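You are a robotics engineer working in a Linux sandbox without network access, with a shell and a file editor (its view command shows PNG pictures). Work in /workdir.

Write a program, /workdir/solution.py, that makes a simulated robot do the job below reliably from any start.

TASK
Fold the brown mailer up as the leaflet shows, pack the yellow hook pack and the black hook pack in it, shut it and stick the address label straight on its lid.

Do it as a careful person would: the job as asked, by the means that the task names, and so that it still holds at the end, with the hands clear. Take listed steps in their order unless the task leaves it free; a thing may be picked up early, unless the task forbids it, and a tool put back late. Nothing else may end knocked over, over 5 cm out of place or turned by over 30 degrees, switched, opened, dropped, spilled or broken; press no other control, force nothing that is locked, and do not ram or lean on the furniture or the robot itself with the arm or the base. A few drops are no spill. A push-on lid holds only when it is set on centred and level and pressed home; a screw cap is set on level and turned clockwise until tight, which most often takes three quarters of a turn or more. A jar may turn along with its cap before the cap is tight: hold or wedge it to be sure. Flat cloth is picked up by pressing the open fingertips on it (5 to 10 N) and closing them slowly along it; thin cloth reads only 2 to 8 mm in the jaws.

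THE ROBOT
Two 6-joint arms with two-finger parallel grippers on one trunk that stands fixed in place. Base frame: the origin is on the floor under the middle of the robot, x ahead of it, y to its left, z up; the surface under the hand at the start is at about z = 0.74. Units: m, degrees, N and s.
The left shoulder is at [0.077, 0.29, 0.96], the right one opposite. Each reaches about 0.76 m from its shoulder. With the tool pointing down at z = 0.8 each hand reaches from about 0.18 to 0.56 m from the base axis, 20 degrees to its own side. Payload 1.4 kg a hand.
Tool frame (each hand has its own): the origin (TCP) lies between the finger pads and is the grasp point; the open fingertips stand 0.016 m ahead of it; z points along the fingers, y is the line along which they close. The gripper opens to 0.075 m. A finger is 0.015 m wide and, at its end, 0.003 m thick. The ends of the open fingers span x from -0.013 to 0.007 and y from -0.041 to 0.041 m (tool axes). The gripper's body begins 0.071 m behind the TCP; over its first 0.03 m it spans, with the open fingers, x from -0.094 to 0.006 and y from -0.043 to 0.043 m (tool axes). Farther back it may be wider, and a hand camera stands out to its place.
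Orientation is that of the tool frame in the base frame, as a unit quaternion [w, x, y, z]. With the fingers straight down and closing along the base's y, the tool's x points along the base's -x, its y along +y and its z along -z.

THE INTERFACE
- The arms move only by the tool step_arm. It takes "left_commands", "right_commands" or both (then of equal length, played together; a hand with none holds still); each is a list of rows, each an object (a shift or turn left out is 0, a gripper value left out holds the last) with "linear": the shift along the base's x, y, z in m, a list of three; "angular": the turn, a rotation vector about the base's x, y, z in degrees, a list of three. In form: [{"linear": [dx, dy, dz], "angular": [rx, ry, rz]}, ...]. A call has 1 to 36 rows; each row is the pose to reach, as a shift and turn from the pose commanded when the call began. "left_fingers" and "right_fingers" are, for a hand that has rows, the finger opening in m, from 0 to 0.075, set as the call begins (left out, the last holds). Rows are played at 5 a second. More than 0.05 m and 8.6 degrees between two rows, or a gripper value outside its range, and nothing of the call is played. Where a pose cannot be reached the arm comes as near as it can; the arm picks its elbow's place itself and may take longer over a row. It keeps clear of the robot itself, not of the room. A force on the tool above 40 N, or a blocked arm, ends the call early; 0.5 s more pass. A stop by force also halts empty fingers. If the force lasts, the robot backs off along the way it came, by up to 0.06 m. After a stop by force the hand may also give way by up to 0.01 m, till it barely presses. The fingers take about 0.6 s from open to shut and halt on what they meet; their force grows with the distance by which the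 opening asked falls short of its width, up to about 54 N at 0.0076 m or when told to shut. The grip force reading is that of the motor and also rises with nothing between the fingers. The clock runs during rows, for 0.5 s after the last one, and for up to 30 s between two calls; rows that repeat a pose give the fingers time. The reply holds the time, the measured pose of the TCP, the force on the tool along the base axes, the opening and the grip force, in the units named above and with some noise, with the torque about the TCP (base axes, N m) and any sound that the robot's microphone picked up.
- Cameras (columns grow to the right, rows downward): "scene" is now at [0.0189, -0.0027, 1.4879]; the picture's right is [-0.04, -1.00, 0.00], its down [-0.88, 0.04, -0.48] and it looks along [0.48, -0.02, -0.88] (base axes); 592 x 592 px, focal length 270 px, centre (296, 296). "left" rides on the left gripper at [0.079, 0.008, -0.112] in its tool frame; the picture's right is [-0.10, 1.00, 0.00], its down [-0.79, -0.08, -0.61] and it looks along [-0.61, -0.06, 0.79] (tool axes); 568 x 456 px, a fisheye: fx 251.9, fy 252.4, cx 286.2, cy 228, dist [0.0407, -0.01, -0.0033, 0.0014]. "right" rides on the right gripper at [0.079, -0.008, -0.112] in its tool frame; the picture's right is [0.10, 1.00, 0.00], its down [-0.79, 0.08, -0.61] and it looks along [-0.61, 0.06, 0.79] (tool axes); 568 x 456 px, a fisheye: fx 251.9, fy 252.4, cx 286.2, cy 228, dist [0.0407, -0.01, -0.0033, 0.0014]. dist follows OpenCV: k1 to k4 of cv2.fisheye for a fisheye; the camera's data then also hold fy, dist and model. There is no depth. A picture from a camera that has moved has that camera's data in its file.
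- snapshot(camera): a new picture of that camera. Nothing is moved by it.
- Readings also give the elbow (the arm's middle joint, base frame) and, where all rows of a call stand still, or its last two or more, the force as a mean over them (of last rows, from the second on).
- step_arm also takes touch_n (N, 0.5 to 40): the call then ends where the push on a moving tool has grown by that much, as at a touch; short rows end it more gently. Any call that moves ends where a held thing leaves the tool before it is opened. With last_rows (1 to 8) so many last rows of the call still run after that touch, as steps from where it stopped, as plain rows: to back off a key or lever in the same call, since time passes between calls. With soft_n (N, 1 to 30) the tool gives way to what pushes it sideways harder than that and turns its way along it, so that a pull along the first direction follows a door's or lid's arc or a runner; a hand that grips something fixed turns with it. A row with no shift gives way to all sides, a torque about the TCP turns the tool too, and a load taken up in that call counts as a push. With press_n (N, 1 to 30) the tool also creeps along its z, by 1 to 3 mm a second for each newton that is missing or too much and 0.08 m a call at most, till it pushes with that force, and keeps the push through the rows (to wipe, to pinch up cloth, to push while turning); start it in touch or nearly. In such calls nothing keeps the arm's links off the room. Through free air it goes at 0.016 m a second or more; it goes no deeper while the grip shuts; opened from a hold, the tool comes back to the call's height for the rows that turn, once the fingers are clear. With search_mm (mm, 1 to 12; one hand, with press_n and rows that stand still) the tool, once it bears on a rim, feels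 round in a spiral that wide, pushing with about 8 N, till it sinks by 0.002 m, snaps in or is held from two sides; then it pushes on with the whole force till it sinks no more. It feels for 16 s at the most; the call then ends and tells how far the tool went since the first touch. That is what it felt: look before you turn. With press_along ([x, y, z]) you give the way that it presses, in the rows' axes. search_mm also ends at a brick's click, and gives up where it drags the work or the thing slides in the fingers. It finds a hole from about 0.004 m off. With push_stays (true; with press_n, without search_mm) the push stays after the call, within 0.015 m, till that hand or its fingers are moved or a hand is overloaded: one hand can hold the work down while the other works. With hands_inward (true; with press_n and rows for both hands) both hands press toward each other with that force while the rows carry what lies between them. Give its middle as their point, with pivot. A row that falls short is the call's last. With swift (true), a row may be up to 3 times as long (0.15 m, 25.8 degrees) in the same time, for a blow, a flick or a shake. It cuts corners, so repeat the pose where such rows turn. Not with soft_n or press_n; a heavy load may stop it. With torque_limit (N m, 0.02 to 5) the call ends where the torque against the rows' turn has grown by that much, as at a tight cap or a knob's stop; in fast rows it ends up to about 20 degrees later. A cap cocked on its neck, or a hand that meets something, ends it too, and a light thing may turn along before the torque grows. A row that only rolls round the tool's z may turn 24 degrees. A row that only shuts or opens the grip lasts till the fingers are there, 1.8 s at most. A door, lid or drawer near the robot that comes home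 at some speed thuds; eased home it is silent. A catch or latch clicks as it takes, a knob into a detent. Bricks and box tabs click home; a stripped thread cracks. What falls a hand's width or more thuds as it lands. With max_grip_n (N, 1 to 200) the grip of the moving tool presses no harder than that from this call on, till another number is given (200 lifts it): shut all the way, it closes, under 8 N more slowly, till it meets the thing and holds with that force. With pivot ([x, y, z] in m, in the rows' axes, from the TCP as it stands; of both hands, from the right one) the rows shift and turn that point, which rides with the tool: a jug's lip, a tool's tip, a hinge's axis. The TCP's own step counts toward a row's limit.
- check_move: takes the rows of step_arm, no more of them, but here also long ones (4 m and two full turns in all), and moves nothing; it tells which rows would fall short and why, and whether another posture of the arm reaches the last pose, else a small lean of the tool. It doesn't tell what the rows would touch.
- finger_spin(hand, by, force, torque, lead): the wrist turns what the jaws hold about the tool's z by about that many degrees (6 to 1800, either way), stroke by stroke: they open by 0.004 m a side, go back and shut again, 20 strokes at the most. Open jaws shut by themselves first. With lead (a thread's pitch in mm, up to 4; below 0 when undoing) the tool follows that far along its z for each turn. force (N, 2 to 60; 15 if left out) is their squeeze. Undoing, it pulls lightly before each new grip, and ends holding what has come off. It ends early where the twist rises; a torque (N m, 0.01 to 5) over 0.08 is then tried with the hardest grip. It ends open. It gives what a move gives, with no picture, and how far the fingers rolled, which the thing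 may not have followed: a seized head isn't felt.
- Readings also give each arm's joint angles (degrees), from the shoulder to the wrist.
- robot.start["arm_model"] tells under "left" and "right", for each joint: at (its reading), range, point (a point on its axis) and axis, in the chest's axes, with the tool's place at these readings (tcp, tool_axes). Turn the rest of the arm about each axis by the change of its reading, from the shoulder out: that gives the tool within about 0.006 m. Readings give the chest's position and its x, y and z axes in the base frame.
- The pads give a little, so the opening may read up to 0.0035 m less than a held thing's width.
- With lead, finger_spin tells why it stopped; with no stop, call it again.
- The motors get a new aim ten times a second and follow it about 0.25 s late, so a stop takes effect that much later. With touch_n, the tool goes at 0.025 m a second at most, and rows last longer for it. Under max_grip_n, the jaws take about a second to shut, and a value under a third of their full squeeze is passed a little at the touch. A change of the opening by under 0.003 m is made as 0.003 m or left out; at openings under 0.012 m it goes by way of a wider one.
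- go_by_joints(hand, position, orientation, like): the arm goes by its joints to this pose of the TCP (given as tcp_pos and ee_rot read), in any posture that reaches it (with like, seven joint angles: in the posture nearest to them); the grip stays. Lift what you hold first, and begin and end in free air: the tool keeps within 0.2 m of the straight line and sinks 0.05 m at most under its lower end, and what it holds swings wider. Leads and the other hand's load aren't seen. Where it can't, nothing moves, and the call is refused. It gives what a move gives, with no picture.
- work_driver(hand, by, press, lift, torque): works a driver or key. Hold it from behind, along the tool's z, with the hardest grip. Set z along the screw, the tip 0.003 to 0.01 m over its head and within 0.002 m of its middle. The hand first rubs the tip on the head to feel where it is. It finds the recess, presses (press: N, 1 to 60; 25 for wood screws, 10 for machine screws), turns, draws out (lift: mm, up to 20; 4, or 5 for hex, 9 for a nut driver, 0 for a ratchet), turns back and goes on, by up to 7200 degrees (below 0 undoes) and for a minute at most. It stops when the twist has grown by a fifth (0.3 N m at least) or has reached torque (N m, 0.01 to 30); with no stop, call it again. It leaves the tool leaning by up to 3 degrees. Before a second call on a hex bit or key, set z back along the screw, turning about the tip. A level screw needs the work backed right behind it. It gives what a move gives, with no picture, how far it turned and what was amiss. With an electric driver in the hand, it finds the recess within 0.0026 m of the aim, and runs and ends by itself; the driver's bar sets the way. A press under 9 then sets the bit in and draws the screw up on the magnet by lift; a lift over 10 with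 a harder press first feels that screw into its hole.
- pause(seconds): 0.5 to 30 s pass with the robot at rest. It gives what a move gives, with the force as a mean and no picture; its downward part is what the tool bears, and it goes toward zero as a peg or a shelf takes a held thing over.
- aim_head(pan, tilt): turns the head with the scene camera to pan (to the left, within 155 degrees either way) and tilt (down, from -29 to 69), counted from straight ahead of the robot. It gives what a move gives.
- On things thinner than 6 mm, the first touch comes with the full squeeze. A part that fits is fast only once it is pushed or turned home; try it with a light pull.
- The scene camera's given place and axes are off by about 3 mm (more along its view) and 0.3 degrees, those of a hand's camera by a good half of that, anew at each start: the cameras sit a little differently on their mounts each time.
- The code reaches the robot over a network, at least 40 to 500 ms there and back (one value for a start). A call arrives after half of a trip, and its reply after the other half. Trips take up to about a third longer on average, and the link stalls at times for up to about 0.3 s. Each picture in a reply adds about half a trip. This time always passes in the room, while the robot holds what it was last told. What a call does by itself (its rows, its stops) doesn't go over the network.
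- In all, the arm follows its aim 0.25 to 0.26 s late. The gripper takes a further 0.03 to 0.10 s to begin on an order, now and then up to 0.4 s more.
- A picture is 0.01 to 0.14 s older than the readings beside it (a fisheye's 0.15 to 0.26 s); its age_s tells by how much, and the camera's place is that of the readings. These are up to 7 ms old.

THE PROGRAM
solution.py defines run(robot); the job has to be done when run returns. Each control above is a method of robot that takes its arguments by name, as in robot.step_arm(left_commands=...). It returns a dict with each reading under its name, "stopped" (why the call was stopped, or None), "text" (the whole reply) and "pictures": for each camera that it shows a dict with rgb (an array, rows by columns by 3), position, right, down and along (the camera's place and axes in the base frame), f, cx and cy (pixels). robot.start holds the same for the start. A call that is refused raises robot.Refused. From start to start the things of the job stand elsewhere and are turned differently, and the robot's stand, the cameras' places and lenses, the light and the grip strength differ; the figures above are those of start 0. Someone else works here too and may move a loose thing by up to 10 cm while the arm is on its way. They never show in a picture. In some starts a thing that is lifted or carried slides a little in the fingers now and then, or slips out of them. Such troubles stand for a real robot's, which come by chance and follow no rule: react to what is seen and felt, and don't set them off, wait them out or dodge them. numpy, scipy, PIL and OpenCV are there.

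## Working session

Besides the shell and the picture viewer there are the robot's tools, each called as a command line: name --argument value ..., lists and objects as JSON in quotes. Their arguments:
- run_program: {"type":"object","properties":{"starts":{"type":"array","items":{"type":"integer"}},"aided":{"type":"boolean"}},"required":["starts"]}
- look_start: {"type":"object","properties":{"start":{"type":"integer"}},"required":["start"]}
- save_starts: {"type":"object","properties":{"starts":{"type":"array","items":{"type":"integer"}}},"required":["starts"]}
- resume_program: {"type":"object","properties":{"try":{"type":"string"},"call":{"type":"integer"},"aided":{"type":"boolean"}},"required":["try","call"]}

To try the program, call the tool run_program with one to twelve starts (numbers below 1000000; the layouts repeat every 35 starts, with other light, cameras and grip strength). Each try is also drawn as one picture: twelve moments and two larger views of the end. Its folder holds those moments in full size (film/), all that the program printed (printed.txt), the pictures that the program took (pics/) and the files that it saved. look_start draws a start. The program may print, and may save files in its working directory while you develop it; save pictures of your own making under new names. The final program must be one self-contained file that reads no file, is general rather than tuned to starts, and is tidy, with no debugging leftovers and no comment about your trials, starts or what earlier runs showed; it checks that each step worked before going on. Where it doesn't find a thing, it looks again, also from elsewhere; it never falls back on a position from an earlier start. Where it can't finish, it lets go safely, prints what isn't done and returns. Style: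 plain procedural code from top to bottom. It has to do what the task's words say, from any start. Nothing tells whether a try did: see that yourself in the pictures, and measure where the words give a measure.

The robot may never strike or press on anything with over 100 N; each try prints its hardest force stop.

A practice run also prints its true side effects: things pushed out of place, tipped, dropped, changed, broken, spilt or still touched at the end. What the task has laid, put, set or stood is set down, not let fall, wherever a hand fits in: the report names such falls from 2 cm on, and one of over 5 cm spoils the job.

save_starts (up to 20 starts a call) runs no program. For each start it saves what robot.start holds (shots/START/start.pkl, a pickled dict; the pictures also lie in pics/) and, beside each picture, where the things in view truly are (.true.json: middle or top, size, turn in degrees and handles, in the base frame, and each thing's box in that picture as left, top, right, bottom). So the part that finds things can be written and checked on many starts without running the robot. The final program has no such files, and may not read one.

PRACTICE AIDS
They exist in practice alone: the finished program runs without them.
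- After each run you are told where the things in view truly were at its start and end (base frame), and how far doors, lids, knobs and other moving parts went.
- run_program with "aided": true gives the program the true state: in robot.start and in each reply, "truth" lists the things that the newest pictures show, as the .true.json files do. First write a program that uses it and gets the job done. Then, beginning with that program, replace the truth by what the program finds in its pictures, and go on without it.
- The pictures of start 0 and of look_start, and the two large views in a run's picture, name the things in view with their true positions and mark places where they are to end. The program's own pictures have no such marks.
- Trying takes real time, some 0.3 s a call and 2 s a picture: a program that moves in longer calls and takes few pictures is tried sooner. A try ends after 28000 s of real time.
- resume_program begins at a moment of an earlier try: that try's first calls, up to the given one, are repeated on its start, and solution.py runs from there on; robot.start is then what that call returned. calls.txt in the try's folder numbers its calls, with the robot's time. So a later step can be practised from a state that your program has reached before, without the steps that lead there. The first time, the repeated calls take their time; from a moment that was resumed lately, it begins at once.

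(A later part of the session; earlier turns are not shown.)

```bash
cd /workdir; cat src/h_fold.py src/i_walls.py src/m_job.py
```

```text
# ---------------------------------------------------------------- working on the mailer

def slanted(hand, tip, lean, pitch=0, roll=0, finger=0.0):
    """The pose of a hand that leans out to its own side and points forward by pitch, with its fingertips at tip in the
    mailer's frame. Its camera faces the front at roll 0 and its own side at roll 90. With open jaws, finger leads from
    their middle to the fingertip meant: above 0 the outer one at roll 0, the rear one at roll 90."""
    s = SIDE[hand]
    R = ry(-pitch) @ rx(-s * lean) @ rz(-s * roll)
    return S["box"] @ hand_pose(tip, R @ (0, 0, -1), R @ (-1, 0, 0), TIP + vec(0, s * finger, 0))


def easiest(hand, poses_for, choices):
    """The first of the choices whose poses the arm reaches with ease; else the one that comes nearest to that."""
    return max(choices, key=lambda choice: min(8, *(ease(hand, T) for T in poses_for(choice))))


def along_box(v):
    return S["box"][:3, :3] @ np.asarray(v, float)


def outward(name, angle):
    return along_box(crease_frame(name, angle)[:3, 0])


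def tangent(name, angle):
    return along_box(crease_frame(name, angle)[:3, 2])


def hold(hand, u, v, lean, pitch=0, roll=0):
    """Presses the mailer onto the table with the shut fingers, as hard as the soft wrist allows."""
    T, force = slanted(hand, (u, v, CARD), lean, pitch, roll), 23
    q = motor_joints(hand, T)[0]
    force *= min(1, 22 / angle_between(arm_frames(hand, q)[4], arm_frames(hand, q + wind_up(hand, q, vec(0, 0, -force)))[4]))
    hop(hand, raised(T, 0.025), width=0)
    move({hand: [T, (T, (0, 0, -force))]}, speed=0.08)
    S["hold"] = hand, T, force


def let_go(height):
    hand, T, _ = S.pop("hold")
    move({hand: [T, raised(T, height)]}, speed=0.12)


def release(width=0.03, back=0.06):
    """Opens the holding hand and draws it back along its fingers."""
    hand, T, _ = S.pop("hold")
    move({hand: T})
    grip({hand: width}, 2)
    move({hand: backed(T, back)})


def work(hand, steps, **options):
    """Moves a hand through poses and forces, while the holding hand pushes the other way."""
    steps = [step if isinstance(step, tuple) else (step, np.zeros(3)) for step in steps]
    paths = {hand: steps}
    if "hold" in S:
        holder, T, force = S["hold"]
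        paths[holder] = [(T, vec(-0.5 * push[0], -0.5 * push[1], -force)) for _, push in steps]
    move(paths, **options)


def insist(hand, limit, rest):
    """Pushes harder, up to a limit, till the fingertips are where they are aimed."""
    for _ in range(2):
        q = motor_joints(hand, S["aim"][hand])[0]
        tip = lambda force: apply(arm_frames(hand, q + wind_up(hand, q, force))[4], TIP)
        give = np.stack([tip(0.1 * axis) - tip(np.zeros(3)) for axis in np.eye(3)], 1) / 0.1
        push = S["push"][hand] + np.linalg.solve(give, apply(S["aim"][hand], TIP) - apply(tool(hand), TIP))
        work(hand, [(S["aim"][hand], push * min(1, limit / np.linalg.norm(push)))], rest=rest)


def spring(name, angle):
    """The moment (N m) with which a crease resists at this angle."""
    length = np.ptp(apply(UNCREASE[name], PANELS[name][2])[:, 1])
    return 0.014 * length * np.clip(angle - S["angles"][name], 0, 8 + 0.39 * max(angle, 0))


def bend(hand, name, radius, way, rest=0):
    """Pushes a panel round its crease with the shut fingertips.
    way: rows of the angle, the place along the crease, and the hand's lean, pitch and roll."""
    way = np.array(way, float)
    legs = [np.linspace(a, b, 1 + max(1, int(abs(b[0] - a[0]) / 12)))[1:] for a, b in zip(way, way[1:])]
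    work(hand, [(slanted(hand, on_arc(name, angle, radius, along, 0.0045), *attitude), spring(name, angle) / radius * tangent(name, angle))
                for angle, along, *attitude in np.vstack([way[:1]] + legs)], speed=0.07, rest=rest)


def step_aside(*hands):
    """Takes the hands out to their sides, from where they do not hide the mailer."""
    for hand in hands:
        if apply(S["aim"][hand], TIP)[2] < TABLE + 0.085:
            move({hand: raised(S["aim"][hand], TABLE + 0.09 - apply(S["aim"][hand], TIP)[2])})
    move({h: swing(h, S["aim"][h], slanted(h, (0, SIDE[h] * 0.21, 0.13), 15, 15, 45)) for h in hands}, speed=0.22)


# ---------------------------------------------------------------- the front and the back wall

def flick(hand, name):
    """Pushes a fingertip against a flat ear's edge and drags the edge up, so that it stays a little up.
    Gives how much higher than thought the fingertip felt the table."""
    edge = lambda a, r=0.053: slanted(hand, on_arc(name, a, r, SIDE[hand] * 0.08, 0.0015), 8, finger=0.03)
    beside = edge(0, 0.06)
    hop(hand, raised(beside, 0.03), width=0.06)
    move({hand: [raised(beside, 0.008), beside, (beside, (0, 0, -3))]}, speed=0.06, rest=1)
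    level = tool(hand)[2, 3] - beside[2, 3]
    start, down, inward = raised(beside, level), vec(0, 0, -1.5), -5 * outward(name, 0)
    work(hand, [raised(start, 0.002), start, (start, down), (raised(edge(0), level), down + inward)], speed=0.02, rest=2)
    work(hand, [(raised(edge(0), level), inward)], rest=2)
    work(hand, [(raised(edge(a), level), 1.2 * tangent(name, a) - 5 * outward(name, a)) for a in (8, 16, 24, 32)], speed=0.03, rest=8)
    work(hand, [raised(edge(32), level), raised(edge(32, 0.065), level)], speed=0.08)
    return level


def lift_front_wall(hand):
    """Gets under a front ear, pinches it and lifts the front wall off the table by it."""
    s, name = SIDE[hand], hand + " front ear"
    hold(other(hand), -0.035, s * -0.02, 40)
    level = flick(hand, name)
    under = lambda a, r, u, lean, width: raised(slanted(hand, on_arc(name, a, r, s * u, 0.0015), lean, finger=width / 2), level)
    work(hand, [raised(under(0, 0.066, 0.085, 25, 0.03), 0.015)], fingers={hand: 0.03})
    work(hand, [raised(under(0, r, 0.085, 30, 0.03), 0.0015) for r in (0.064, 0.045)], speed=0.04)
    work(hand, [under(20, 0.04, 0.088, 38, 0.03), under(35, 0.032, 0.094, 42, 0.03), under(48, 0.026, 0.097, 42, 0.018)], speed=0.05)
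    pinched = under(48, 0.026, 0.097, 42, 0.003)
    work(hand, [pinched], fingers={hand: 0}, rest=3)
    require(opening(hand) > 0.001, "the front ear was not caught")
    turned = lambda a: S["box"] @ crease_frame("front", a) @ inv(S["box"] @ crease_frame("front")) @ pinched
    work(hand, [(turned(a), vec(0, 0, 2.5)) for a in (5, 15, 30, 40)], speed=0.05, rest=8)
    work(hand, [turned(20)])
    work(hand, [turned(20)], fingers={hand: 0.02}, rest=2)
    work(hand, [backed(turned(20), 0.06)])
    let_go(0.06)
    S["angles"].update({"front": 19, name: 25})
    step_aside(*HANDS)
    track("front")
    require(S["angles"]["front"] > 10, "the front wall did not stay off the table")


def raise_front_wall(hand):
    """Pushes the lifted front wall up by its edge, with the front finger, and on past upright."""
    along, start, width = -SIDE[hand] * 0.03, S["angles"]["front"], 0.04
    hold(other(hand), 0.048, SIDE[hand] * -0.04, 40)
    finger_at = lambda point, lean=25, pitch=10: slanted(hand, point, lean, pitch, 90, -width / 2)
    at_edge = lambda a, out=0.0: backed(finger_at(on_arc("front", a, 0.061, along, 0.0015) - (out, 0, 0)), -0.011)
    on_face = lambda a, radius, behind: finger_at(on_arc("front", a, radius, along, behind), 30)
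    hop(hand, raised(at_edge(start, 0.012), 0.04), width=width)
    work(hand, [at_edge(start, 0.012), at_edge(start, 0.002)]
         + [(at_edge(a), along_box(4 * ry(-min(30, 90 - a))[:, 0])) for a in np.linspace(start + 2, 70, 4)], speed=0.06)
    work(hand, [(on_face(a, 0.049, 0.0015), spring("front", a) / 0.049 * tangent("front", a)) for a in (85, 98, 112)], speed=0.07, rest=10)
    work(hand, [on_face(80, 0.05, 0.002), on_face(50, 0.055, 0.003), raised(on_face(50, 0.055, 0.003), 0.05)])
    let_go(0.09)
    S["angles"]["front"] = 59
    step_aside(*HANDS)
    track("front")
    require(S["angles"]["front"] > 42, "the front wall did not stay up")


def pinch(hand, T, width, over, back=0.055):
    """Comes along the fingers to pose T and shuts the jaws on the card there."""
    hop(hand, backed(T, back), over, width)
    move({hand: T}, speed=0.1)
    grip({hand: 0})
    require(opening(hand) > 0.001, f"the {hand} hand did not catch the card")


def lift_lid(place):
    """Lifts the blank by its front wall, takes a wing of the hanging lid, sets the blank down and pulls the lid up."""
    hand, holder, wing = "left", "right", "left wing"
    angle = S["angles"]["front"]
    on_wall = slanted(holder, on_arc("front", angle, 0.032, 0.03), 30, 90 - angle, 90)
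    pinch(holder, on_wall, 0.04, 0.1)
    grasp, flat = inv(S["box"]) @ on_wall, hand_pose((0.172, 0.09, 0.0015), (-0.08, -1, 0))
    on_wing = lambda back, lid, fold: placings({"back": back, "lid": lid - back, wing: fold})[wing] @ flat
    aloft = place @ pose(rz(10) @ rx(15), (-0.015, 0, 0.05))
    catch = raised(aloft @ on_wing(0, 0, 10), -0.02)
    hop(hand, backed(catch, 0.07), 0.1, 0.07)
    move({holder: [raised(on_wall, 0.025), aloft @ crease_frame("front", -11) @ UNCREASE["front"] @ grasp]}, speed=0.08, rest=2)
    move({hand: catch}, speed=0.1)
    grip({hand: 0})
    caught = opening(hand) > 0.001
    S["box"] = place
    move({holder: [raised(place @ grasp, 0.02), place @ grasp],
          hand: [raised(place @ on_wing(20, 20, 26), 0.01), place @ on_wing(24, 24, 26)]}, speed=0.08)
    require(caught, "the lid's wing was not caught")
    S["hold"] = holder, place @ grasp, 0
    release(back=0.045)
    S["angles"].update({"back": 20, "lid": 4, wing: 26})
    track()
    hold(holder, -0.02, 0, 15, 20, 90)
    bent = lambda a: np.sign(a) * min(abs(a), 8 + 0.37 * abs(a))
    work(hand, [(S["box"] @ on_wing(back, lid, fold), (0.057 * bent(back) - 0.049 * bent(lid - back)) * tangent("back", back))
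                for back, lid, fold in ((24, 24, 26), (42, 39, 26), (60, 54, 20), (80, 70, 15), (97, 85, 12))], speed=0.07, rest=3)
    work(hand, [S["box"] @ on_wing(75, 70, 12), S["box"] @ on_wing(55, 52, 12)], speed=0.07)
    work(hand, [S["aim"][hand]], fingers={hand: 0.03}, rest=2)
    work(hand, [backed(S["aim"][hand], 0.06)])
    let_go(0.09)
    S["angles"].update({"back": 52, "lid": 1, wing: 12})
    step_aside(holder)
    track("back")
    require(S["angles"]["back"] > 38, "the lid did not stay up")


FORK_WAY = vec((35, -2, -15, 22), (58, -10, -10, 16), (72, -15, -5, 18), (90, -15, 0, 25), (105, -17, 7, 27), (120, -20, 15, 30),
               (135, -28, 18, 25), (148, -33, 20, 20))


def fork(angle, width=0.05):
    """The pose in which the left jaws straddle the lid's root from the side, the rear finger at the back wall's angle."""
    tilt, slope, lag = (np.interp(angle, FORK_WAY[:, 0], column) for column in FORK_WAY.T[1:])
    R = rz(tilt) @ rx(-slope) @ ry(lag)
    R = facing(R @ (0, -1, 0), R @ (-1, 0, 0))
    fingertip = vec(0.007, -np.sign(R[2, 1]) * width / 2, 0.016)
    return S["box"] @ crease_frame("back", angle) @ pose(R, vec(0.078, 0.066, -0.0015) - R @ fingertip)


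def raise_back_wall():
    """Bends the back wall far over, by the lid, so that it comes to rest about upright."""
    hand, start = "left", min(S["angles"]["back"] - 10, 65)
    hold("right", -0.03, -0.125, 40)
    step = lambda a, width: (fork(a, width), 0.051 * np.clip(a - start - 10, 0, 8 + 0.37 * a) * tangent("back", a))
    go(hand, backed(fork(start), 0.07), 0.05)
    work(hand, [fork(start)], speed=0.1)
    work(hand, [step(a, 0.05) for a in (72, 90, 105, 120)], speed=0.07)
    work(hand, [step(a, 0.035) for a in (135, 148)], speed=0.07, fingers={hand: 0.035}, rest=2)
    insist(hand, 8, rest=8)
    work(hand, [fork(a, 0.035) for a in (135, 120, 95, 76)], speed=0.07)
    work(hand, [backed(S["aim"][hand], 0.08)])
    let_go(0.09)
    S["angles"]["back"] = 83
    step_aside(*HANDS)
    track("front", "back")
    require(S["angles"]["back"] > 70, "the back wall did not stay up")


# ---------------------------------------------------------------- the ears and the side walls

def hold_front_wall(hand):
    """Pinches the front wall, stands it upright and holds the mailer down by it."""
    at_angle = lambda a: slanted(hand, on_arc("front", a, 0.032, -0.042 * SIDE[hand]), 35, 90 - a, 90)
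    angle = min(S["angles"]["front"], 88)
    pinch(hand, at_angle(angle), 0.04, 0.1, back=0.05)
    move({hand: [(at_angle((angle + 88) / 2), (0, 0, -3)), (at_angle(88), (0, 0, -5)), (at_angle(88), (0, 0, -8))]}, speed=0.08)
    S["hold"], S["angles"]["front"] = (hand, at_angle(88), 8), 88


def fold_back_ear(hand):
    s, name = SIDE[hand], hand + " back ear"
    high, low, radius = -s * 0.088, -s * 0.073, 0.042
    hop(hand, slanted(hand, on_arc(name, -10, 0.072, high, 0.012), 38, 22), width=0)
    work(hand, [slanted(hand, on_arc(name, -10, radius, high, 0.012), 38, 22)])
    bend(hand, name, radius, [(0, high, 38, 26, 0), (30, high, 42, 36, -15), (60, (high + low) / 2, 38, 42, -20), (90, low, 35, 44, -20),
                              (115, low, 33, 42, 20), (135, low, 30, 28, 75), (158, low, 35, 24, 90)], rest=4)
    work(hand, [S["aim"][hand], slanted(hand, on_arc(name, 120, 0.055, low - s * 0.02, 0.005), 35, 30, 90),
                slanted(hand, (-0.01, s * 0.09, 0.085), 40, 20, 90)])
    S["angles"][name] = 85


def fold_front_ear(hand):
    s, name = SIDE[hand], hand + " front ear"
    along, radius, start = s * 0.1, 0.04, min(S["angles"][name], 60) - 18
    hop(hand, slanted(hand, on_arc(name, start, radius, along, 0.0045), 50, 15, 90), width=0)
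    bend(hand, name, radius, [(angle, along, lean, pitch, 90) for angle, lean, pitch in (
        (start, 50, 15), (75, 50, 15), (100, 50, 0), (125, 45, -10), (152, 40, -10))], rest=4)
    work(hand, [slanted(hand, on_arc(name, 110, 0.045, along, 0.005), 45, 0, 90), slanted(hand, (-0.01, s * 0.1, 0.09), 45, 10, 90)])
    S["angles"][name] = 85


def right_back_wall():
    """Brings the back wall upright again; its crease is slack toward the back."""
    go("left", backed(fork(58), 0.075), 0.05)
    work("left", [fork(58)])
    work("left", [fork(72), fork(95)], rest=3)
    work("left", [fork(72), backed(fork(72), 0.08)])


def roll_side(hand):
    """Lifts a side flap, rolls it over the ears and pinches it together, so that its tabs come to their slots."""
    s = SIDE[hand]
    holder, held, force = S["hold"]

    def step(outer, top, inner, radius, u, push, lean, pitch, width=0.0):
        panel = placings({hand + " outer": outer, hand + " top": top, hand + " inner": inner})[hand + " inner"]
        point = apply(panel, (u, s * (0.1561 + radius), -0.0025))
        return slanted(hand, point, lean, pitch, finger=-width / 2), push * along_box(panel[:3, 2])

    under = lambda v: slanted(hand, (-0.03, s * v, 0.007), 35, 35)
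    hop(hand, raised(under(0.235), 0.02), width=0)
    edge = S["box"] @ pose(p=(0, -s * 0.088, 0))
    move({holder: [(held, (0, 0, -2)), edge @ pose(rx(s * 11)) @ inv(edge) @ held]}, speed=0.08, rest=1)
    move({hand: [raised(under(0.215), 0.008), under(0.19)]}, speed=0.1)
    move({holder: [held, (held, (0, 0, -force))]}, speed=0.08)
    work(hand, [step(15, 2, 2, 0.038, -0.028, 0.2, 42, 35), step(35, 8, 6, 0.038, -0.025, 0.4, 55, 30),
                step(50, 11, 9, 0.04, -0.02, 0.5, 62, 25)], speed=0.08)
    work(hand, [step(*angles, 0.04, -0.015, push, lean, 25, 0.06) for angles, push, lean in (
        ((60, 14, 11), 0.6, 62), ((75, 18, 14), 0.6, 62), ((90, 22, 18), 0.8, 60), ((90, 35, 30), 1, 45), ((90, 48, 42), 1.2, 34))],
        speed=0.07, fingers={hand: 0.06})
    work(hand, [step(90, 65, 60, 0.035, 0, 1.5, 21, 35, 0.046)], speed=0.05, fingers={hand: 0.046})
    work(hand, [step(90, 76, 76, 0.038, 0.015, 0.5, 6, 46, 0.028)], speed=0.05, fingers={hand: 0.028})
    astride = lambda v=0.085: slanted(hand, (0.026, s * v, 0.024), 0, 52)
    work(hand, [astride(0.078)], speed=0.05)
    work(hand, [astride()], speed=0.05, fingers={hand: 0}, rest=8, max_grip_n=30)
    thickness = opening(hand)
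    work(hand, [astride()], fingers={hand: 0.035}, rest=2, max_grip_n=200)
    work(hand, [backed(astride(), 0.03), raised(backed(astride(), 0.03), 0.06)])
    S["angles"].update({hand + " outer": 90, hand + " top": 85, hand + " inner": 95, "back": 88})
    require(0.007 < thickness < 0.016, f"the {hand} side wall did not roll over")


def press_side(hand):
    """Presses on top of a rolled side wall till its tabs click home."""
    on_top = lambda lean: slanted(hand, (0, SIDE[hand] * 0.082, 0.0655), lean, 0, 90)
    T = on_top(easiest(hand, lambda lean: [raised(on_top(lean), 0.045)], (8, 15, 22, 30)))
    hop(hand, raised(T, 0.02), 0.11, 0.05)
    move({hand: T}, speed=0.06)
    for force in (12, 17):
        move({hand: [(T, (0, 0, -force))]}, rest=2)
        if S["clicks"]:
            break
    move({hand: [T, raised(T, 0.05)]})
    require(S["clicks"], f"the tabs of the {hand} side wall did not click home")


def fold_side(hand):
    holder, S["clicks"] = other(hand), 0
    hold_front_wall(holder)
    track("back")
    fold_back_ear(hand)
    fold_front_ear(hand)
    if hand == "left":
        right_back_wall()
    roll_side(hand)
    release()
    step_aside(*HANDS)
    track()
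    press_side(hand)
    step_aside(hand)
    track()


# ---------------------------------------------------------------- the job

def keep_trying(step, *args):
    """Does a step; where it fails, clears the hands, finds the mailer again and starts the step anew."""
    for tries_left in (3, 2, 1, 0):
        try:
            return step(*args)
        except (Failed, S["robot"].Refused) as trouble:
            if not tries_left:
                raise Failed(str(trouble))
            print(f"Trying again: {trouble}.")
            clear_hands()
            find_mailer()


def clear_hands():
    """Sets down a pack that is carried, lets go of the mailer and takes both hands up."""
    S.pop("hold", None)
    for hand in HANDS:
        for _ in range(3):
            try:
                if hand == "left" and "carried" in S and opening(hand) > 0.04:
                    hop(hand, raised(S["carried"], 0.004), 0.1)
                S.pop("carried", None)
                move({hand: S["aim"][hand]})
                grip({hand: min(0.075, opening(hand) + 0.02)}, max_grip_n=200)
                clear = backed(S["aim"][hand], 0.05)
                if clear[2, 3] < TABLE + 0.3 and joints_for(hand, clear)[1] > 0:
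                    move({hand: clear})
                step_aside(hand)
                break
            except (Failed, S["robot"].Refused) as trouble:
                print(f"While clearing the {hand} hand: {trouble}.")


def fold_front_wall():
    if S["angles"]["front"] < 10:
        make_ready()
        lift_front_wall(S["ear hand"])
    if S["angles"]["front"] < 42:
        raise_front_wall(S["ear hand"])


def fold_back_wall():
    fold_front_wall()
    if S["angles"]["back"] < 38:
        lift_lid(choose_place(FOLDING_ROOM, FOLDING_FEET)[0])
    raise_back_wall()


def fold_left_wing():
    fold_wing("left")
    release(0.04)


def fold_right_wing_and_flap():
    fold_wing("right")
    fold_flap()


def run(robot):
    steps = [("survey the table", survey), ("fold the front wall", fold_front_wall), ("fold the back wall", fold_back_wall),
             ("fold the left side", fold_side, "left"), ("fold the right side", fold_side, "right"),
             ("pack the yellow hook pack", put_in_pack, "yellow"), ("pack the black hook pack", put_in_pack, "black"),
             ("fold the left wing", fold_left_wing), ("fold the right wing and the flap", fold_right_wing_and_flap),
             ("shut the lid", shut_lid), ("stick the label on", stick_label)]
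    begin(robot)
    try:
        while steps:
            keep_trying(*steps[0][1:])
            steps.pop(0)
    except Failed as trouble:
        print(f"Giving up: {trouble}. Not done: {', '.join(step[0] for step in steps)}.")
        clear_hands()
```

```bash
cd /workdir; cat src/c_camera.py src/d_blank.py src/f_model.py
```

```text
# ---------------------------------------------------------------- cameras

def camera_pose(picture):
    u, _, vt = np.linalg.svd(np.stack([picture["right"], picture["down"], picture["along"]], 1))
    return pose(u @ vt, picture["position"])


def developed(raw, camera):
    """A picture with the camera's calibrated pose under "pose" and its colours, freed of their cast, under "colour"."""
    picture = dict(raw, pose=camera_pose(raw))
    if camera == "scene":
        picture["pose"] = picture["pose"] @ S["head error"]
    else:
        picture["joints"] = joints_for(camera, picture["pose"] @ inv(S["mount"][camera]))[0]
        picture["pose"] = true_pose(camera, picture["joints"]) @ S["mount"][camera]
    picture["colour"] = cv2.GaussianBlur(raw["rgb"].astype(np.float32), (0, 0), 0.7) * S["gain"][camera]
    return picture


def look(camera):
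    return developed(S["robot"].snapshot(camera=camera)["pictures"][camera], camera)


def without_arms(picture, reply):
    """The scene picture with the robot's arms blacked out."""
    colour = picture["colour"].copy()
    for hand in HANDS:
        for centre, radius in zip(*arm_balls(hand, read_joints(reply, hand))):
            depth = apply(inv(picture["pose"]), centre)[2]
            if depth > 0.1:
                cv2.circle(colour, [int(c) for c in project(picture, centre)], int(1.15 * radius * picture["f"] / depth), 0, -1)
    return dict(picture, colour=colour)


def is_seen(rgb):
    return cv2.erode((rgb.sum(-1) > 1).astype(np.float32), np.ones((5, 5)))


def project(picture, points, camera=None):
    c = apply(inv(picture["pose"] if camera is None else camera), points)
    if "dist" not in picture:
        return c[..., :2] / np.maximum(c[..., 2:], 1e-3) * picture["f"] + [picture["cx"], picture["cy"]]
    r = np.hypot(c[..., 0], c[..., 1]) + 1e-12
    angle = np.arctan2(r, c[..., 2])
    scale = angle * np.polyval(list(picture["dist"][::-1]) + [1], angle * angle) / r
    return c[..., :2] * scale[..., None] * [picture["f"], picture["fy"]] + [picture["cx"], picture["cy"]]


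def sample(image, uv):
    uv = np.asarray(uv, np.float32)
    return cv2.remap(image, uv[..., 0], uv[..., 1], cv2.INTER_LINEAR)


def plan_view(picture, frame, xs, ys):
    """The picture as seen square onto the plane z = 0 of a frame; rows run along xs, columns along ys."""
    grid = np.stack(np.broadcast_arrays(xs[:, None], ys[None, :], 0.0), -1)
    return sample(picture["colour"], project(picture, apply(frame, grid)))


def redness(rgb):
    """Above 0 on card, well below 0 on the table top, about 0 on the robot."""
    return (rgb[..., 0] - rgb[..., 1]) / (rgb.sum(-1) + 30)


def warmth(rgb):
    return (rgb[..., 0] - rgb[..., 2]) / (rgb.sum(-1) + 30)


def ramp(value, start, end):
    return np.clip((value - start) / (end - start), 0, 1)


def is_table(rgb):
    return np.minimum(ramp(redness(rgb), -0.025, -0.065), ramp(warmth(rgb), -0.01, -0.05))


def is_yellow(rgb):
    return ramp((np.minimum(rgb[..., 0], rgb[..., 1]) - rgb[..., 2]) / (rgb.sum(-1) + 30), 0.135, 0.175)


def is_card(rgb):
    return ramp(warmth(rgb), 0.025, 0.065) * (1 - is_yellow(rgb))


def card_vote(rgb):
    return is_card(rgb) - 0.85 * is_table(rgb) - 0.15 * (1 - is_card(rgb))


def balance_scene_camera():
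    """Finds the scene camera's colour cast from the robot's grey base plate."""
    plate = plan_view(look("scene"), pose(p=(0, 0, PLATE[1])), np.linspace(0.06, 0.14, 9), np.linspace(-0.2, 0.2, 41))
    grey = np.mean(plate[plate.sum(-1) < 1.2 * np.median(plate.sum(-1))], 0)
    gain = S["gain"]["scene"] / grey
    S["gain"]["scene"] = gain / gain.mean()


def table_colour(picture):
    """The colour of the table top around the blank."""
    rgb = plan_view(picture, S["box"], np.arange(-0.1, 0.28, 0.005), np.arange(-0.22, 0.22, 0.005))
    top = rgb[(redness(rgb) < -0.06) & (warmth(rgb) < -0.03)]
    require(len(top) > 100, "the table top is not in sight")
    return np.median(top, 0)


def balance_hand_camera(hand):
    """Makes a hand's camera see the table top in the colour that the scene camera sees."""
    gain = S["gain"][hand] * S["table colour"] / table_colour(look(hand))
    S["gain"][hand] = gain / gain.mean()


# ---------------------------------------------------------------- finding shapes in pictures

def search_outline(picture, vote_of, outline, height, yaws, cell):
    """Seeks a flat shape that lies at a height above the table. Gives its pose and how well it fits, up to 1."""
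    xs, ys = [np.arange(-size - 0.02, size + 0.02, cell) for size in S["table size"]]
    rgb = plan_view(picture, raised(S["table"], height), xs, ys)
    half = int(np.linalg.norm(outline, axis=1).max() / cell) + 5
    vote = np.pad(vote_of(rgb) * is_seen(rgb), half).astype(np.float32)
    best, best_pose = -np.inf, None
    for yaw in yaws:
        shape = np.zeros((2 * half + 1, 2 * half + 1), np.uint8)
        corners = (outline @ rz(yaw)[:2, :2].T)[:, ::-1] / cell + half
        cv2.fillPoly(shape, [np.round(corners * 16).astype(np.int32)], 1, shift=4)
        rim = cv2.dilate(shape, np.ones((9, 9), np.uint8)) - shape
        weights = (shape / shape.sum() - rim / rim.sum()).astype(np.float32) / 2
        _, score, _, (j, i) = cv2.minMaxLoc(cv2.matchTemplate(vote, weights, cv2.TM_CCORR))
        if score > best:
            best, best_pose = score, S["table"] @ pose(rz(yaw), (xs[i], ys[j], 0))
    return best_pose, best


def gaze(picture, centre, radius, size=400):
    """The part of a picture around a point, as a pinhole camera sees it, and the function that projects into it."""
    eye = picture["pose"][:3, 3]
    frame = pose(facing(centre - eye, picture["pose"][:3, 0]), eye)
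    f = size / 2 * max(0.7, np.linalg.norm(centre - eye) / radius)
    steps = (np.arange(size) - size / 2) / f
    rays = np.stack(np.broadcast_arrays(steps[None, :], steps[:, None], 1.0), -1)

    def pixels(points):
        c = (points - eye) @ frame[:3, :3]
        return c[:, :2] / np.maximum(c[:, 2:], 0.01) * f + size / 2

    return sample(picture["colour"], project(picture, apply(frame, rays))), pixels


def silhouette(solids, pixels, shape):
    mask = np.zeros(shape, np.uint8)
    for corners in solids:
        cv2.fillConvexPoly(mask, cv2.convexHull(np.round(pixels(corners) * 16).astype(np.int32)), 1, shift=4)
    return mask


def fit_solids(pictures, vote_of, centre, radius, solids_of, spread):
    """Finds the numbers x, each about within its spread, at which the convex solids solids_of(x) cover most votes.
    Also gives how well they then agree with the pictures, from -1 to 1."""
    views = [((vote_of(rgb) * is_seen(rgb)).astype(np.float32), pixels) for rgb, pixels in (gaze(p, centre, radius) for p in pictures)]

    def loss(y):
        solids, total = solids_of(y * spread), 4 * y @ y
        for vote, pixels in views:
            mask = silhouette(solids, pixels, vote.shape)
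            total -= cv2.mean(vote, mask)[0] * cv2.countNonZero(mask)
        return total

    y = np.zeros(len(spread))
    for step in (1, -0.6, 0.25):
        y = minimize(loss, y, method="Nelder-Mead", options=dict(
            initial_simplex=y + step * np.vstack([0 * y, np.eye(len(y))]), xatol=0.02, fatol=3, maxfev=60 * len(y))).x
    agreement = []
    for vote, pixels in views:
        mask = silhouette(solids_of(y * spread), pixels, vote.shape)
        inner, outer = cv2.erode(mask, np.ones((15, 15))), cv2.dilate(mask, np.ones((15, 15)))
        clear = np.where(np.abs(vote) > 0.5, np.sign(vote), 0) * (outer - inner) * (2.0 * mask - 1)
        agreement.append(clear.sum() / (np.abs(clear).sum() + 50))
    return y * spread, np.mean(agreement)

# ---------------------------------------------------------------- the flat blank
# The mailer's frame: origin under the middle of its floor, x toward the lid, y to the left, z up.

CARD = 0.003
HALF_OUTLINE = np.array([
    (-117.5, 12), (-117.5, 85), (-116, 85), (-116, 116), (-101, 138), (-63, 138), (-57.5, 138), (-57.5, 149),
    (-52.5, 149), (-49.5, 216), (49.5, 216), (52.5, 149), (57.5, 149), (57.5, 138), (63, 138), (101, 138),
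    (116, 116), (116, 85), (119, 83), (130, 102), (145, 114), (168, 128), (201, 128), (219.5, 78), (227.5, 73),
    (267, 73), (278, 69), (282, 58), (282, 0)]) / 1000
OUTLINE = np.vstack([HALF_OUTLINE, HALF_OUTLINE[::-1] * [1, -1]])


def edge_points(polygon, step=0.004):
    """Points along the long sides of a clockwise polygon, with their outward normals."""
    points, normals = [], []
    for a, b in zip(polygon, np.roll(polygon, -1, 0)):
        length = np.linalg.norm(b - a)
        for t in np.arange(0.004, length - 0.003, step) if length > 0.012 else []:
            points.append([*(a + (b - a) * t / length), CARD])
            normals.append([(a[1] - b[1]) / length, (b[0] - a[0]) / length, 0])
    return np.array(points), np.array(normals)


def find_edges(picture, camera, points, normals, reach):
    """Seeks the step from card to table across each point; gives which were found, where, and the normals."""
    uv = project(picture, points, camera)
    along = project(picture, points + 1e-4 * np.cross(normals, [0, 0, 1]), camera) - uv
    across = np.c_[-along[:, 1], along[:, 0]] / np.linalg.norm(along, axis=1, keepdims=True)
    across *= np.sign(np.sum(across * (project(picture, points + 1e-4 * normals, camera) - uv), 1))[:, None]
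    steps = np.arange(-reach - 6, reach + 6.1, 0.5)
    line = sample(picture["colour"], uv[:, None] + steps[None, :, None] * across[:, None])
    red = redness(line)
    fall = (line[:, 10:-14, 0] - line[:, 14:-10, 0]) * ((red[:, 4:-20] > 0.02) & (red[:, 24:] < -0.05))
    i, k = np.arange(len(uv)), np.clip(fall.argmax(1), 1, fall.shape[1] - 2)
    a, b, c = fall[i, k - 1], fall[i, k], fall[i, k + 1]
    found = (b > 8) & (a > 0) & (c > 0) & (b >= a) & (b >= c)
    t = steps[12 + k] + 0.25 * (a - c) / np.minimum(a - 2 * b + c, -1e-6)
    return found, uv + t[:, None] * across, across


def fit_outline(picture, camera_of, count, reaches, stiffness):
    """Fits count numbers, which give the camera's pose in the mailer's frame, to the blank's outline."""
    points, normals = edge_points(OUTLINE)
    x = np.zeros(count)
    for reach in reaches:
        found, at, across = find_edges(picture, camera_of(x), points, normals, reach)
        if found.sum() < 40:
            return x, 0
        start = x
        fit = least_squares(lambda y: np.r_[
            np.sum((project(picture, points[found], camera_of(y)) - at[found]) * across[found], 1),
            (y - start) * (0.5 if reach > 15 else 0.02), y * stiffness], x, loss="cauchy", f_scale=reach / 4)
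        x = fit.x
    return x, int(np.sum(np.abs(fit.fun[:found.sum()]) < 1))


def find_blank(picture):
    """The pose of the flat blank in a scene picture, or None."""
    rough, _ = search_outline(picture, card_vote, OUTLINE, CARD, range(-180, 180, 3), 0.006)
    x, hits = fit_outline(picture, lambda x: inv(nudged(rough, x)) @ picture["pose"], 3, (6, 4, 3, 2), 0)
    return nudged(rough, x) if hits > 120 else None


def calibrate_head(picture, blank):
    """Corrects the scene camera's pose so that the blank has its true size and shape on the table."""
    x, hits = fit_outline(picture, lambda x: inv(blank) @ picture["pose"] @ small(x), 6, (3, 2, 2),
                          vec(2, 2, 2, 0.2, 0.2, 0.1))
    if hits > 120:
        S["head error"] = S["head error"] @ small(x)


def sight_blank(hand, blank):
    """Measures the tool's true pose from a picture of the blank and adds it to the arm's calibration."""
    picture = look(hand)
    guess = inv(blank) @ picture["pose"]
    camera_of = lambda x: pose(turn(x[:3]) @ guess[:3, :3], guess[:3, 3] + x[3:] / 1000)
    sights = S["sights"][hand]
    x, hits = fit_outline(picture, camera_of, 6, (60, 40, 30, 20, 12, 6, 4, 3)[3 * (len(sights) > 1):], 0)
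    if hits < 70:
        return
    sights.append((picture["joints"], blank @ camera_of(x) @ inv(S["mount"][hand])))
    spread = vec(1, 1.5, 1.5, 5, 4, 3, 0.7, 0.7, 0.7, 12, 8, 4, 0.4, 0.4, 0.7, 2.5, 2.5, 2.5, 0.6, 0.6)
    usual = np.r_[np.zeros(18), 0.6, 0.6]

    def misfit(error):
        out = [(error - usual) / spread]
        for q, seen in sights:
            T = true_pose(hand, q, error)
            out += [rotvec(T[:3, :3] @ seen[:3, :3].T) / 0.35, (T[:3, 3] - seen[:3, 3]) / 0.001]
        return np.concatenate(out)

    S["error"][hand] = least_squares(misfit, S["error"][hand], loss="soft_l1", f_scale=2, max_nfev=8).x
    S["aim"][hand] = tool(hand)



# ---------------------------------------------------------------- the mailer's panels

def make_panels():
    """For each panel: its parent, its crease (x out along the flat panel, z up) and its corners in the flat blank."""
    panels = {}

    def add(name, parent, origin, heading, outline):
        crease = pose(rz(heading), (origin[0] / 1000, origin[1] / 1000, CARD / 2))
        panels[name] = parent, crease, np.array([(x / 1000, y / 1000, z) for x, y in outline for z in (0, CARD)])

    def both(half):
        return half + [(x, -y) for x, y in half[::-1]]

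    add("floor", None, (0, 0), 0, both([(-56.5, 88), (56.5, 88)]))
    add("front", "floor", (-56.5, 0), 180, both([(-117.5, 85), (-56.5, 85)]))
    add("back", "floor", (56.5, 0), 0, both([(56.5, 85), (117.5, 85)]))
    add("lid", "back", (117.5, 0), 0, both([(117.5, 77), (227.5, 77)]))
    add("flap", "lid", (227.5, 0), 0, both([(227.5, 73), (267, 73), (278, 69), (282, 58)]))
    ear = [(60, 85), (60, 138), (101, 138), (116, 116), (116, 85)]
    for hand, s in SIDE.items():
        for name, parent, y, outline in (
                ("front ear", "front", 85, [(-x, y) for x, y in ear]), ("back ear", "back", 85, ear),
                ("wing", "lid", 77, [(119, 77), (119, 83), (130, 102), (145, 114), (168, 128), (201, 128), (219.5, 77)]),
                ("outer", "floor", 88.2, [(-57.5, 88.2), (-57.5, 149.3), (57.5, 149.3), (57.5, 88.2)]),
                ("top", hand + " outer", 149.3, [(-52.5, 149.3), (-52.5, 156.1), (52.5, 156.1), (52.5, 149.3)]),
                ("inner", hand + " top", 156.1, [(-52.5, 156.1), (-49.5, 216), (49.5, 216), (52.5, 156.1)])):
            add(f"{hand} {name}", parent, (0, s * y), s * 90, [(x, s * y) for x, y in outline])
    return panels


PANELS = make_panels()
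UNCREASE = {name: inv(crease) for name, (_, crease, _) in PANELS.items()}


def placings(changes=None):
    """For each panel the transform from the flat blank to the folded mailer, with these changes to the known angles."""
    angles, out = {**S["angles"], **(changes or {})}, {None: np.eye(4)}
    for name, (parent, crease, _) in PANELS.items():
        out[name] = out[parent] @ crease @ pose(ry(-angles[name])) @ UNCREASE[name] if angles[name] else out[parent]
    return out


def crease_frame(name, angle=0.0):
    """The frame of a panel at this angle, in the mailer's frame: x from its crease outward, z the way it folds."""
    return placings()[PANELS[name][0]] @ PANELS[name][1] @ pose(ry(-angle))


def on_arc(name, angle, radius, along=0.0, behind=0.0):
    """The point, in the mailer's frame, that lies behind a panel's middle plane when its crease is at this angle."""
    return apply(crease_frame(name, angle), (radius, along, -behind))


def track(*names, cameras=("scene",)):
    """Measures anew where the mailer stands, and the angles of the named creases."""
    pictures = [look(camera) for camera in cameras]

    def solids_of(x):
        box, placed = nudged(S["box"], x), placings({n: S["angles"][n] + a for n, a in zip(names, x[3:])})
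        return [apply(box @ placed[n], corners) for n, (_, _, corners) in PANELS.items()]

    for _ in range(3):
        points = np.vstack(solids_of(np.zeros(3)))
        centre = (points.min(0) + points.max(0)) / 2
        radius = np.linalg.norm(points - centre, axis=1).max() + 0.05
        x, agreement = fit_solids(pictures, card_vote, centre, radius, solids_of, vec(10, 10, 4, *[12] * len(names)))
        S["box"] = nudged(S["box"], x)
        S["angles"].update({n: S["angles"][n] + a for n, a in zip(names, x[3:])})
        if np.hypot(x[0], x[1]) < 25 and agreement > 0.7:
            break
    return agreement


def find_mailer():
    """Finds the mailer again after a step has failed, also where it has been moved."""
    if "box" in S:
        park(*HANDS)
        track("front", "back", "lid")
```

```bash
cd /workdir; cat src/g_things.py src/j_packs.py src/k_lid.py src/l_label.py
```

```text
# ---------------------------------------------------------------- the table, the packs and the label
# A pack's frame: origin on the table under its middle, x along it.
# The label's frame: origin in its middle, x along it toward the end that lies on the feeder.

def rectangle(length, width):
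    return vec((1, 1), (1, -1), (-1, -1), (-1, 1)) * (length / 2, width / 2)


PACK = np.array([(x, y, z) for x, y in rectangle(0.072, 0.048) for z in (0, 0.018)])
LABEL = np.c_[rectangle(0.085, 0.06), np.zeros(4)]
FEEDER_TOP = 0.075


def find_table(picture):
    """Finds the table top's middle and turn, with x leading away from the robot, and half its depth and width."""
    cell, top = 0.005, S["table colour"]
    xs, ys = np.arange(-0.3, 1.5, cell), np.arange(-0.9, 1.3, cell)
    rgb = plan_view(picture, on_table(0, 0, 0), xs, ys)
    mask = (np.abs(rgb / (rgb.sum(-1, keepdims=True) + 1) - top / top.sum()).max(-1) < 0.025) & (rgb.sum(-1) > 0.62 * top.sum())
    _, parts, stats, _ = cv2.connectedComponentsWithStats(cv2.morphologyEx(mask.astype(np.uint8), cv2.MORPH_OPEN, np.ones((7, 7))))
    cells = np.argwhere((parts > 0) & (stats[parts, 4] * cell ** 2 > 0.01))
    require(len(cells), "the table is not in sight")
    (i, j), size, yaw = cv2.minAreaRect(cells)
    x, y, yaw = xs[0] + i * cell, ys[0] + j * cell, yaw + 90 * (size[0] > size[1])
    S["table"] = on_table(x, y, yaw + 180 * (rz(yaw)[:2, 0] @ (x, y) < 0))
    S["table size"] = np.sort(size) * cell / 2


def is_dark(rgb):
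    table = rgb[is_table(rgb) > 0.9]
    level = np.median(table.sum(-1)) if len(table) > 100 else 280
    return (1 - is_table(rgb)) * ramp(rgb.sum(-1) / level, 0.8, 0.6), level


def white_vote(rgb):
    """1 on white paper, also between the bars of its print, and -1 elsewhere."""
    white = (1 - is_table(rgb)) * ramp(np.abs(warmth(rgb)), 0.09, 0.05) * ramp(rgb.sum(-1) / is_dark(rgb)[1], 1.05, 1.55)
    return 2 * cv2.morphologyEx(white.astype(np.float32), cv2.MORPH_CLOSE, np.ones((5, 5))) - 1


def yellow_vote(rgb):
    return 2 * cv2.morphologyEx(is_yellow(rgb).astype(np.float32), cv2.MORPH_CLOSE, np.ones((7, 7))) - 1


def black_vote(rgb):
    black = (1 - is_table(rgb)) * ramp(warmth(rgb), 0.07, 0.04)
    return 2 * cv2.morphologyEx(black.astype(np.float32), cv2.MORPH_OPEN, np.ones((4, 4))) - 1


def printed_vote(rgb):
    """As black_vote, but only near white print, of which the robot's dark parts have none."""
    dark, level = is_dark(rgb)
    near = lambda mask: cv2.dilate(mask.astype(np.float32), np.ones((19, 19)))
    vote = black_vote(rgb)
    return np.minimum(vote, 1.3 * near(np.maximum(vote, 0) * ramp(rgb.sum(-1) / level, 0.9, 1.2)) * near(dark) - 0.3)


def fit_pack(picture, rough):
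    """A pack's pose near a rough one, and how well it agrees with the picture."""
    vote_of = lambda rgb: 1 - 2 * is_table(rgb)
    solids_of = lambda x: [apply(nudged(rough, x), PACK + np.sign(PACK) * (1, 1, 0) * x[3] / 1000)]
    x, agreement = fit_solids([picture], vote_of, rough[:3, 3], 0.09, solids_of, vec(6, 6, 10, 1))
    return nudged(rough, x), agreement


def find_pack(colour, picture):
    """The pose of a pack that lies free on the table, or None."""
    rough, seen = search_outline(picture, yellow_vote if colour == "yellow" else printed_vote,
                                 rectangle(0.076, 0.052), 0.01, range(0, 180, 10), 0.003)
    pack, agreement = fit_pack(picture, rough)
    return pack if seen > 0.55 and agreement > 0.6 else None


def fit_label(picture, rough, free_height=0.01):
    """The label's pose near a rough one, and how well it agrees with the picture."""
    placed = lambda x: raised(nudged(rough, x), x[3] / 1000)
    x, agreement = fit_solids([picture], white_vote, rough[:3, 3], 0.09, lambda x: [apply(placed(x), LABEL)], vec(5, 5, 4, free_height))
    return placed(x), agreement


def find_label(picture):
    """The pose of the label on its feeder, or None."""
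    rough, seen = search_outline(picture, white_vote, LABEL[:, :2], FEEDER_TOP, range(0, 180, 6), 0.003)
    label, agreement = fit_label(picture, raised(rough, FEEDER_TOP))
    dark = is_dark(plan_view(picture, label, np.linspace(-0.12, 0.12, 81), np.linspace(-0.1, 0.1, 67)))[0]
    if dark[:20, 18:49].mean() > dark[-20:, 18:49].mean():
        label = label @ pose(rz(180))
    return label if seen > 0.55 and agreement > 0.6 else None


# ---------------------------------------------------------------- packing

PACK_GRASP = hand_pose((0.003, 0, 0.0065), ry(-41) @ (0, 0, -1), ry(-41) @ (-1, 0, 0))
PLACES = {"yellow": -0.032, "black": 0.032}


def seek(what, find, hand):
    """Looks for a thing with the scene camera and a hand's camera, from one lookout after the other."""
    for x, y, z in ((0.29, 0.32, 0.99), (0.42, 0.26, 0.98), (0.25, 0.2, 1.0)):
        go(hand, pose(DOWN, (x, SIDE[hand] * y, z)))
        for camera in ("scene", hand):
            found = find(without_arms(look(camera), S["reply"]) if camera == "scene" else look(camera))
            if found is not None:
                return found
    raise Failed(f"the {what} was not found")


def pack_grasp(hand, pack):
    """Of the two ways to take a pack by its long sides, the one that is easier to reach."""
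    return max((pack @ pose(rz(a)) @ PACK_GRASP for a in (0, 180)), key=lambda T: min(ease(hand, T), ease(hand, raised(T, 0.09))))


def put_in_pack(colour):
    """Takes a pack by its long sides and sets it down in the mailer."""
    hand, v = "left", PLACES[colour]
    pack = seek(colour + " pack", lambda picture: find_pack(colour, picture), hand)
    track("lid")
    take = pack_grasp(hand, pack)
    go(hand, raised(take, 0.09), 0.075)
    seen, agreement = fit_pack(look(hand), pack)
    require(agreement > 0.6 and distance(seen, pack) < 0.02, f"the {colour} pack is no longer where it was")
    take = seen @ inv(pack) @ take
    move({hand: [raised(take, 0.04), take]}, speed=0.08)
    grip({hand: 0}, 7, max_grip_n=10)
    require(0.042 < opening(hand) < 0.053, f"the {colour} pack was not caught")
    S["carried"] = take
    put = S["box"] @ pose(rx(9 * np.sign(v)), (0.002, v, CARD + 0.0035)) @ PACK_GRASP
    hop(hand, raised(put, 0.085), 0.1)
    settle(hand)
    require(opening(hand) > 0.04, f"the {colour} pack slipped out of the fingers")
    move({hand: [put, (put, (0, 0, -1.5))]}, speed=0.08, rest=1)
    move({hand: put}, fingers={hand: 0.055}, rest=3, max_grip_n=200)
    del S["carried"]
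    move({hand: raised(put, 0.09)}, speed=0.12)


# ---------------------------------------------------------------- the lid

def on_flap(hand, angle, lid, lean):
    """The pose of jaws that hold the tuck flap from above, at these angles of flap and lid."""
    point = apply(placings({"lid": lid, "flap": angle})["flap"], (0.2475, 0.02 * SIDE[hand], CARD / 2))
    return slanted(hand, point, lean, angle + lid + S["angles"]["back"] - 90, 90)


def fold_wing(hand):
    """Pushes a wing of the standing lid round with the front finger and shuts the jaws on wing and lid, while the
    other hand holds the lid by its flap. So sharp a fold springs back to about square."""
    holder, name, along, width = other(hand), hand + " wing", -SIDE[hand] * 0.18, 0.054
    lid = S["angles"]["lid"]
    S["lean"] = easiest(holder, lambda lean: [backed(on_flap(holder, 0, lid, lean), 0.05)], (35, 42, 49, 56, 63))
    held = on_flap(holder, 0, lid, S["lean"])
    pinch(holder, held, 0.06, 0.22, back=0.05)
    S["hold"] = holder, held, 2.5
    track()
    front = lambda a: slanted(hand, on_arc(name, a, 0.036, along, np.interp(a, (60, 100), (0.0045, 0.0015))), 60, 0, 90, -width / 2)
    hop(hand, backed(front(-25), 0.04), 0.13, width)
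    work(hand, [front(-25)] + [(front(a), spring(name, a) / 0.036 * tangent(name, a)) for a in range(0, 136, 15)], speed=0.07)
    shut = slanted(hand, on_arc(name, 180, 0.032, along, 0.0015), 60, 0, 90)
    work(hand, [shut], fingers={hand: 0}, rest=10)
    thickness = opening(hand)
    work(hand, [shut], fingers={hand: width}, rest=2)
    work(hand, [front(a) for a in (135, 115, 95, 80)] + [backed(front(80), 0.05)], speed=0.1)
    S["angles"][name] = 96
    step_aside(hand)
    require(0.004 < thickness < 0.012, f"the {hand} wing was not folded")


def fold_flap():
    """Bends the tuck flap forward with the hand that holds it, leaning the lid back to get further."""
    hand, _, force = S["hold"]
    lid = S["angles"]["lid"]
    way = [(on_flap(hand, flap, lid - 0.2 * flap, S["lean"]), (0, 0, -force)) for flap in (0, 20, 40, 60, 75, 90)]
    move({hand: way}, speed=0.08, rest=6)
    move({hand: [way[-2], way[-3], (on_flap(hand, 52, lid - 4, S["lean"]), (0, 0, -force))]}, speed=0.08)
    S["hold"] = hand, S["aim"][hand], 0
    release(0.04)
    S["angles"].update(flap=50, lid=lid - 4)


def shut_lid():
    """Pushes the flap in with the front finger and leads the lid down till the flap is behind the front wall;
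    then presses the lid home with the rear finger."""
    hand = max(HANDS, key=lambda h: ease(h, slanted(h, (0.02, 0, 0.17), 25, -10, 90)))
    s = SIDE[hand]

    def on_tuck(lid, flap, pitch, lean=25):
        point = apply(placings({"lid": lid, "flap": flap})["flap"], (0.2635, 0.01 * s, -0.001))
        return slanted(hand, point, lean, pitch, 90, -0.021)

    on_lid = lambda lid, pitch: slanted(hand, on_arc("lid", lid, 0.076, 0.01 * s, 0.0025), 25, pitch, 90, 0.021)
    hop(hand, on_tuck(0, 15, 0, 35), 0.25, 0.042)
    move({hand: [on_tuck(*way) for way in ((0, 40, 0, 35), (0, 60, 0, 35), (0, 80, 0, 30), (0, 95, -5), (0, 110, -10), (15, 112, -5),
                                           (30, 112, 5), (45, 112, 20), (55, 112, 30), (62, 112, 37), (68, 110, 42))]}, speed=0.05)
    move({hand: [on_lid(72, 30), on_lid(78, 12), on_lid(84, 0), on_lid(89, -8)]}, speed=0.05)
    move({hand: [(on_lid(90, -8), (0, 0, -6))]}, rest=3)
    gap = tool(hand)[2, 3] - on_lid(90, -8)[2, 3]
    move({hand: [on_lid(90, -8), raised(on_lid(90, -8), 0.08)]}, speed=0.08)
    S["angles"].update(lid=90, flap=90)
    step_aside(hand)
    track("lid")
    require(gap < 0.012 and S["angles"]["lid"] > 70, "the lid did not shut")


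# ---------------------------------------------------------------- the label

LABEL_PLACE = pose(p=(0, -0.02, 0.063))


def on_label(hand, label, tilt, yaw, depth=0.013):
    """The pose of jaws that hold the label's free end by its faces, pointing down by tilt."""
    R = ry(tilt) @ rz(yaw)
    return label @ hand_pose((depth - 0.0425, 0, 0), R @ (1, 0, 0), R @ (0, SIDE[hand], 0))


def laid(hand, slope, yaw):
    """The pose of the jaws when the label's far end lies in its place and the label rises from there at this slope."""
    free, a = 0.072, np.radians(slope)
    return on_label(hand, S["box"] @ shifted(LABEL_PLACE, (free * (1 - np.cos(a)), 0, free * np.sin(a))), 25 + 0.6 * max(0, 24 - slope), yaw)


def stick_label():
    """Peels the label off its feeder, lays it on the lid far end first, and dabs it down with the other hand."""
    hand, helper = "right", "left"
    label = seek("label", find_label, hand)
    track()
    tilt, yaw = max(((t, y) for t in (25, 35, 45) for y in range(-30, 31, 5)), key=lambda way: min(
        10, ease(hand, on_label(hand, label, *way)), ease(hand, raised(backed(on_label(hand, label, *way), 0.04), 0.06)),
        ease(hand, laid(hand, 8, way[1])), ease(hand, laid(hand, 31, way[1]))) - 0.05 * (way[0] + abs(way[1])))
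    go(hand, raised(backed(on_label(hand, label, tilt, yaw), 0.03), 0.06), 0.024)
    seen, agreement = fit_label(look(hand), label, 2)
    require(agreement > 0.6 and distance(seen, label) < 0.02, "the label is no longer where it was")
    take = on_label(hand, seen, tilt, yaw)
    move({hand: [backed(take, 0.035), take]}, speed=0.06)
    settle(hand)
    grip({hand: 0})
    move({hand: [shifted(take, seen[:3, :3] @ d) for d in ((-0.005, 0, 0.01), (-0.01, 0, 0.025), (-0.02, 0, 0.05), (-0.03, 0, 0.085))]}, speed=0.04)
    over = raised(laid(hand, 31, yaw), 0.015)
    hop(hand, over, 0.16)
    settle(hand)
    usual = shifted(S["box"] @ LABEL_PLACE, along_box((0.0425, 0, 0.015))) @ pose(ry(31)) @ pose(p=(-0.0425, 0, 0))
    moved = lambda x: nudged(S["box"], x) @ inv(S["box"])
    x, agreement = fit_solids([look("scene")], white_vote, usual[:3, 3], 0.09, lambda x: [apply(moved(x) @ usual, LABEL)], vec(4, 4, 3))
    require(agreement > 0.5, "the label is not in the fingers")
    lay = lambda slope: inv(moved(x)) @ laid(hand, slope, yaw)
    move({hand: raised(lay(31), 0.012)}, speed=0.03)
    settle(hand)
    move({hand: [lay(slope) for slope in (31, 24, 16, 8)]}, speed=0.03)
    dab = lambda u: slanted(helper, (u, LABEL_PLACE[1, 3], 0.065), 22, 0, 90)
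    press = lambda u: move({helper: [raised(dab(u), 0.008), dab(u), (dab(u), (0, 0, -5))]}, speed=0.06, rest=2)
    lift = lambda u: move({helper: [dab(u), raised(dab(u), 0.008)]}, speed=0.06)
    hop(helper, raised(dab(0.032), 0.015), 0.13, 0)
    press(0.032)
    lift(0.032)
    press(0.016)
    opened = raised(lay(8), 0.003)
    move({hand: opened}, fingers={hand: 0.012}, rest=2)
    move({hand: shifted(opened, along_box((-0.025, 0, 0.008)))}, speed=0.03)
    move({hand: shifted(opened, along_box((-0.025, SIDE[hand] * 0.14, 0.06)))})
    lift(0.016)
    for u in (0, -0.012, -0.024, -0.036):
        press(u)
        lift(u)
    step_aside(*HANDS)
```

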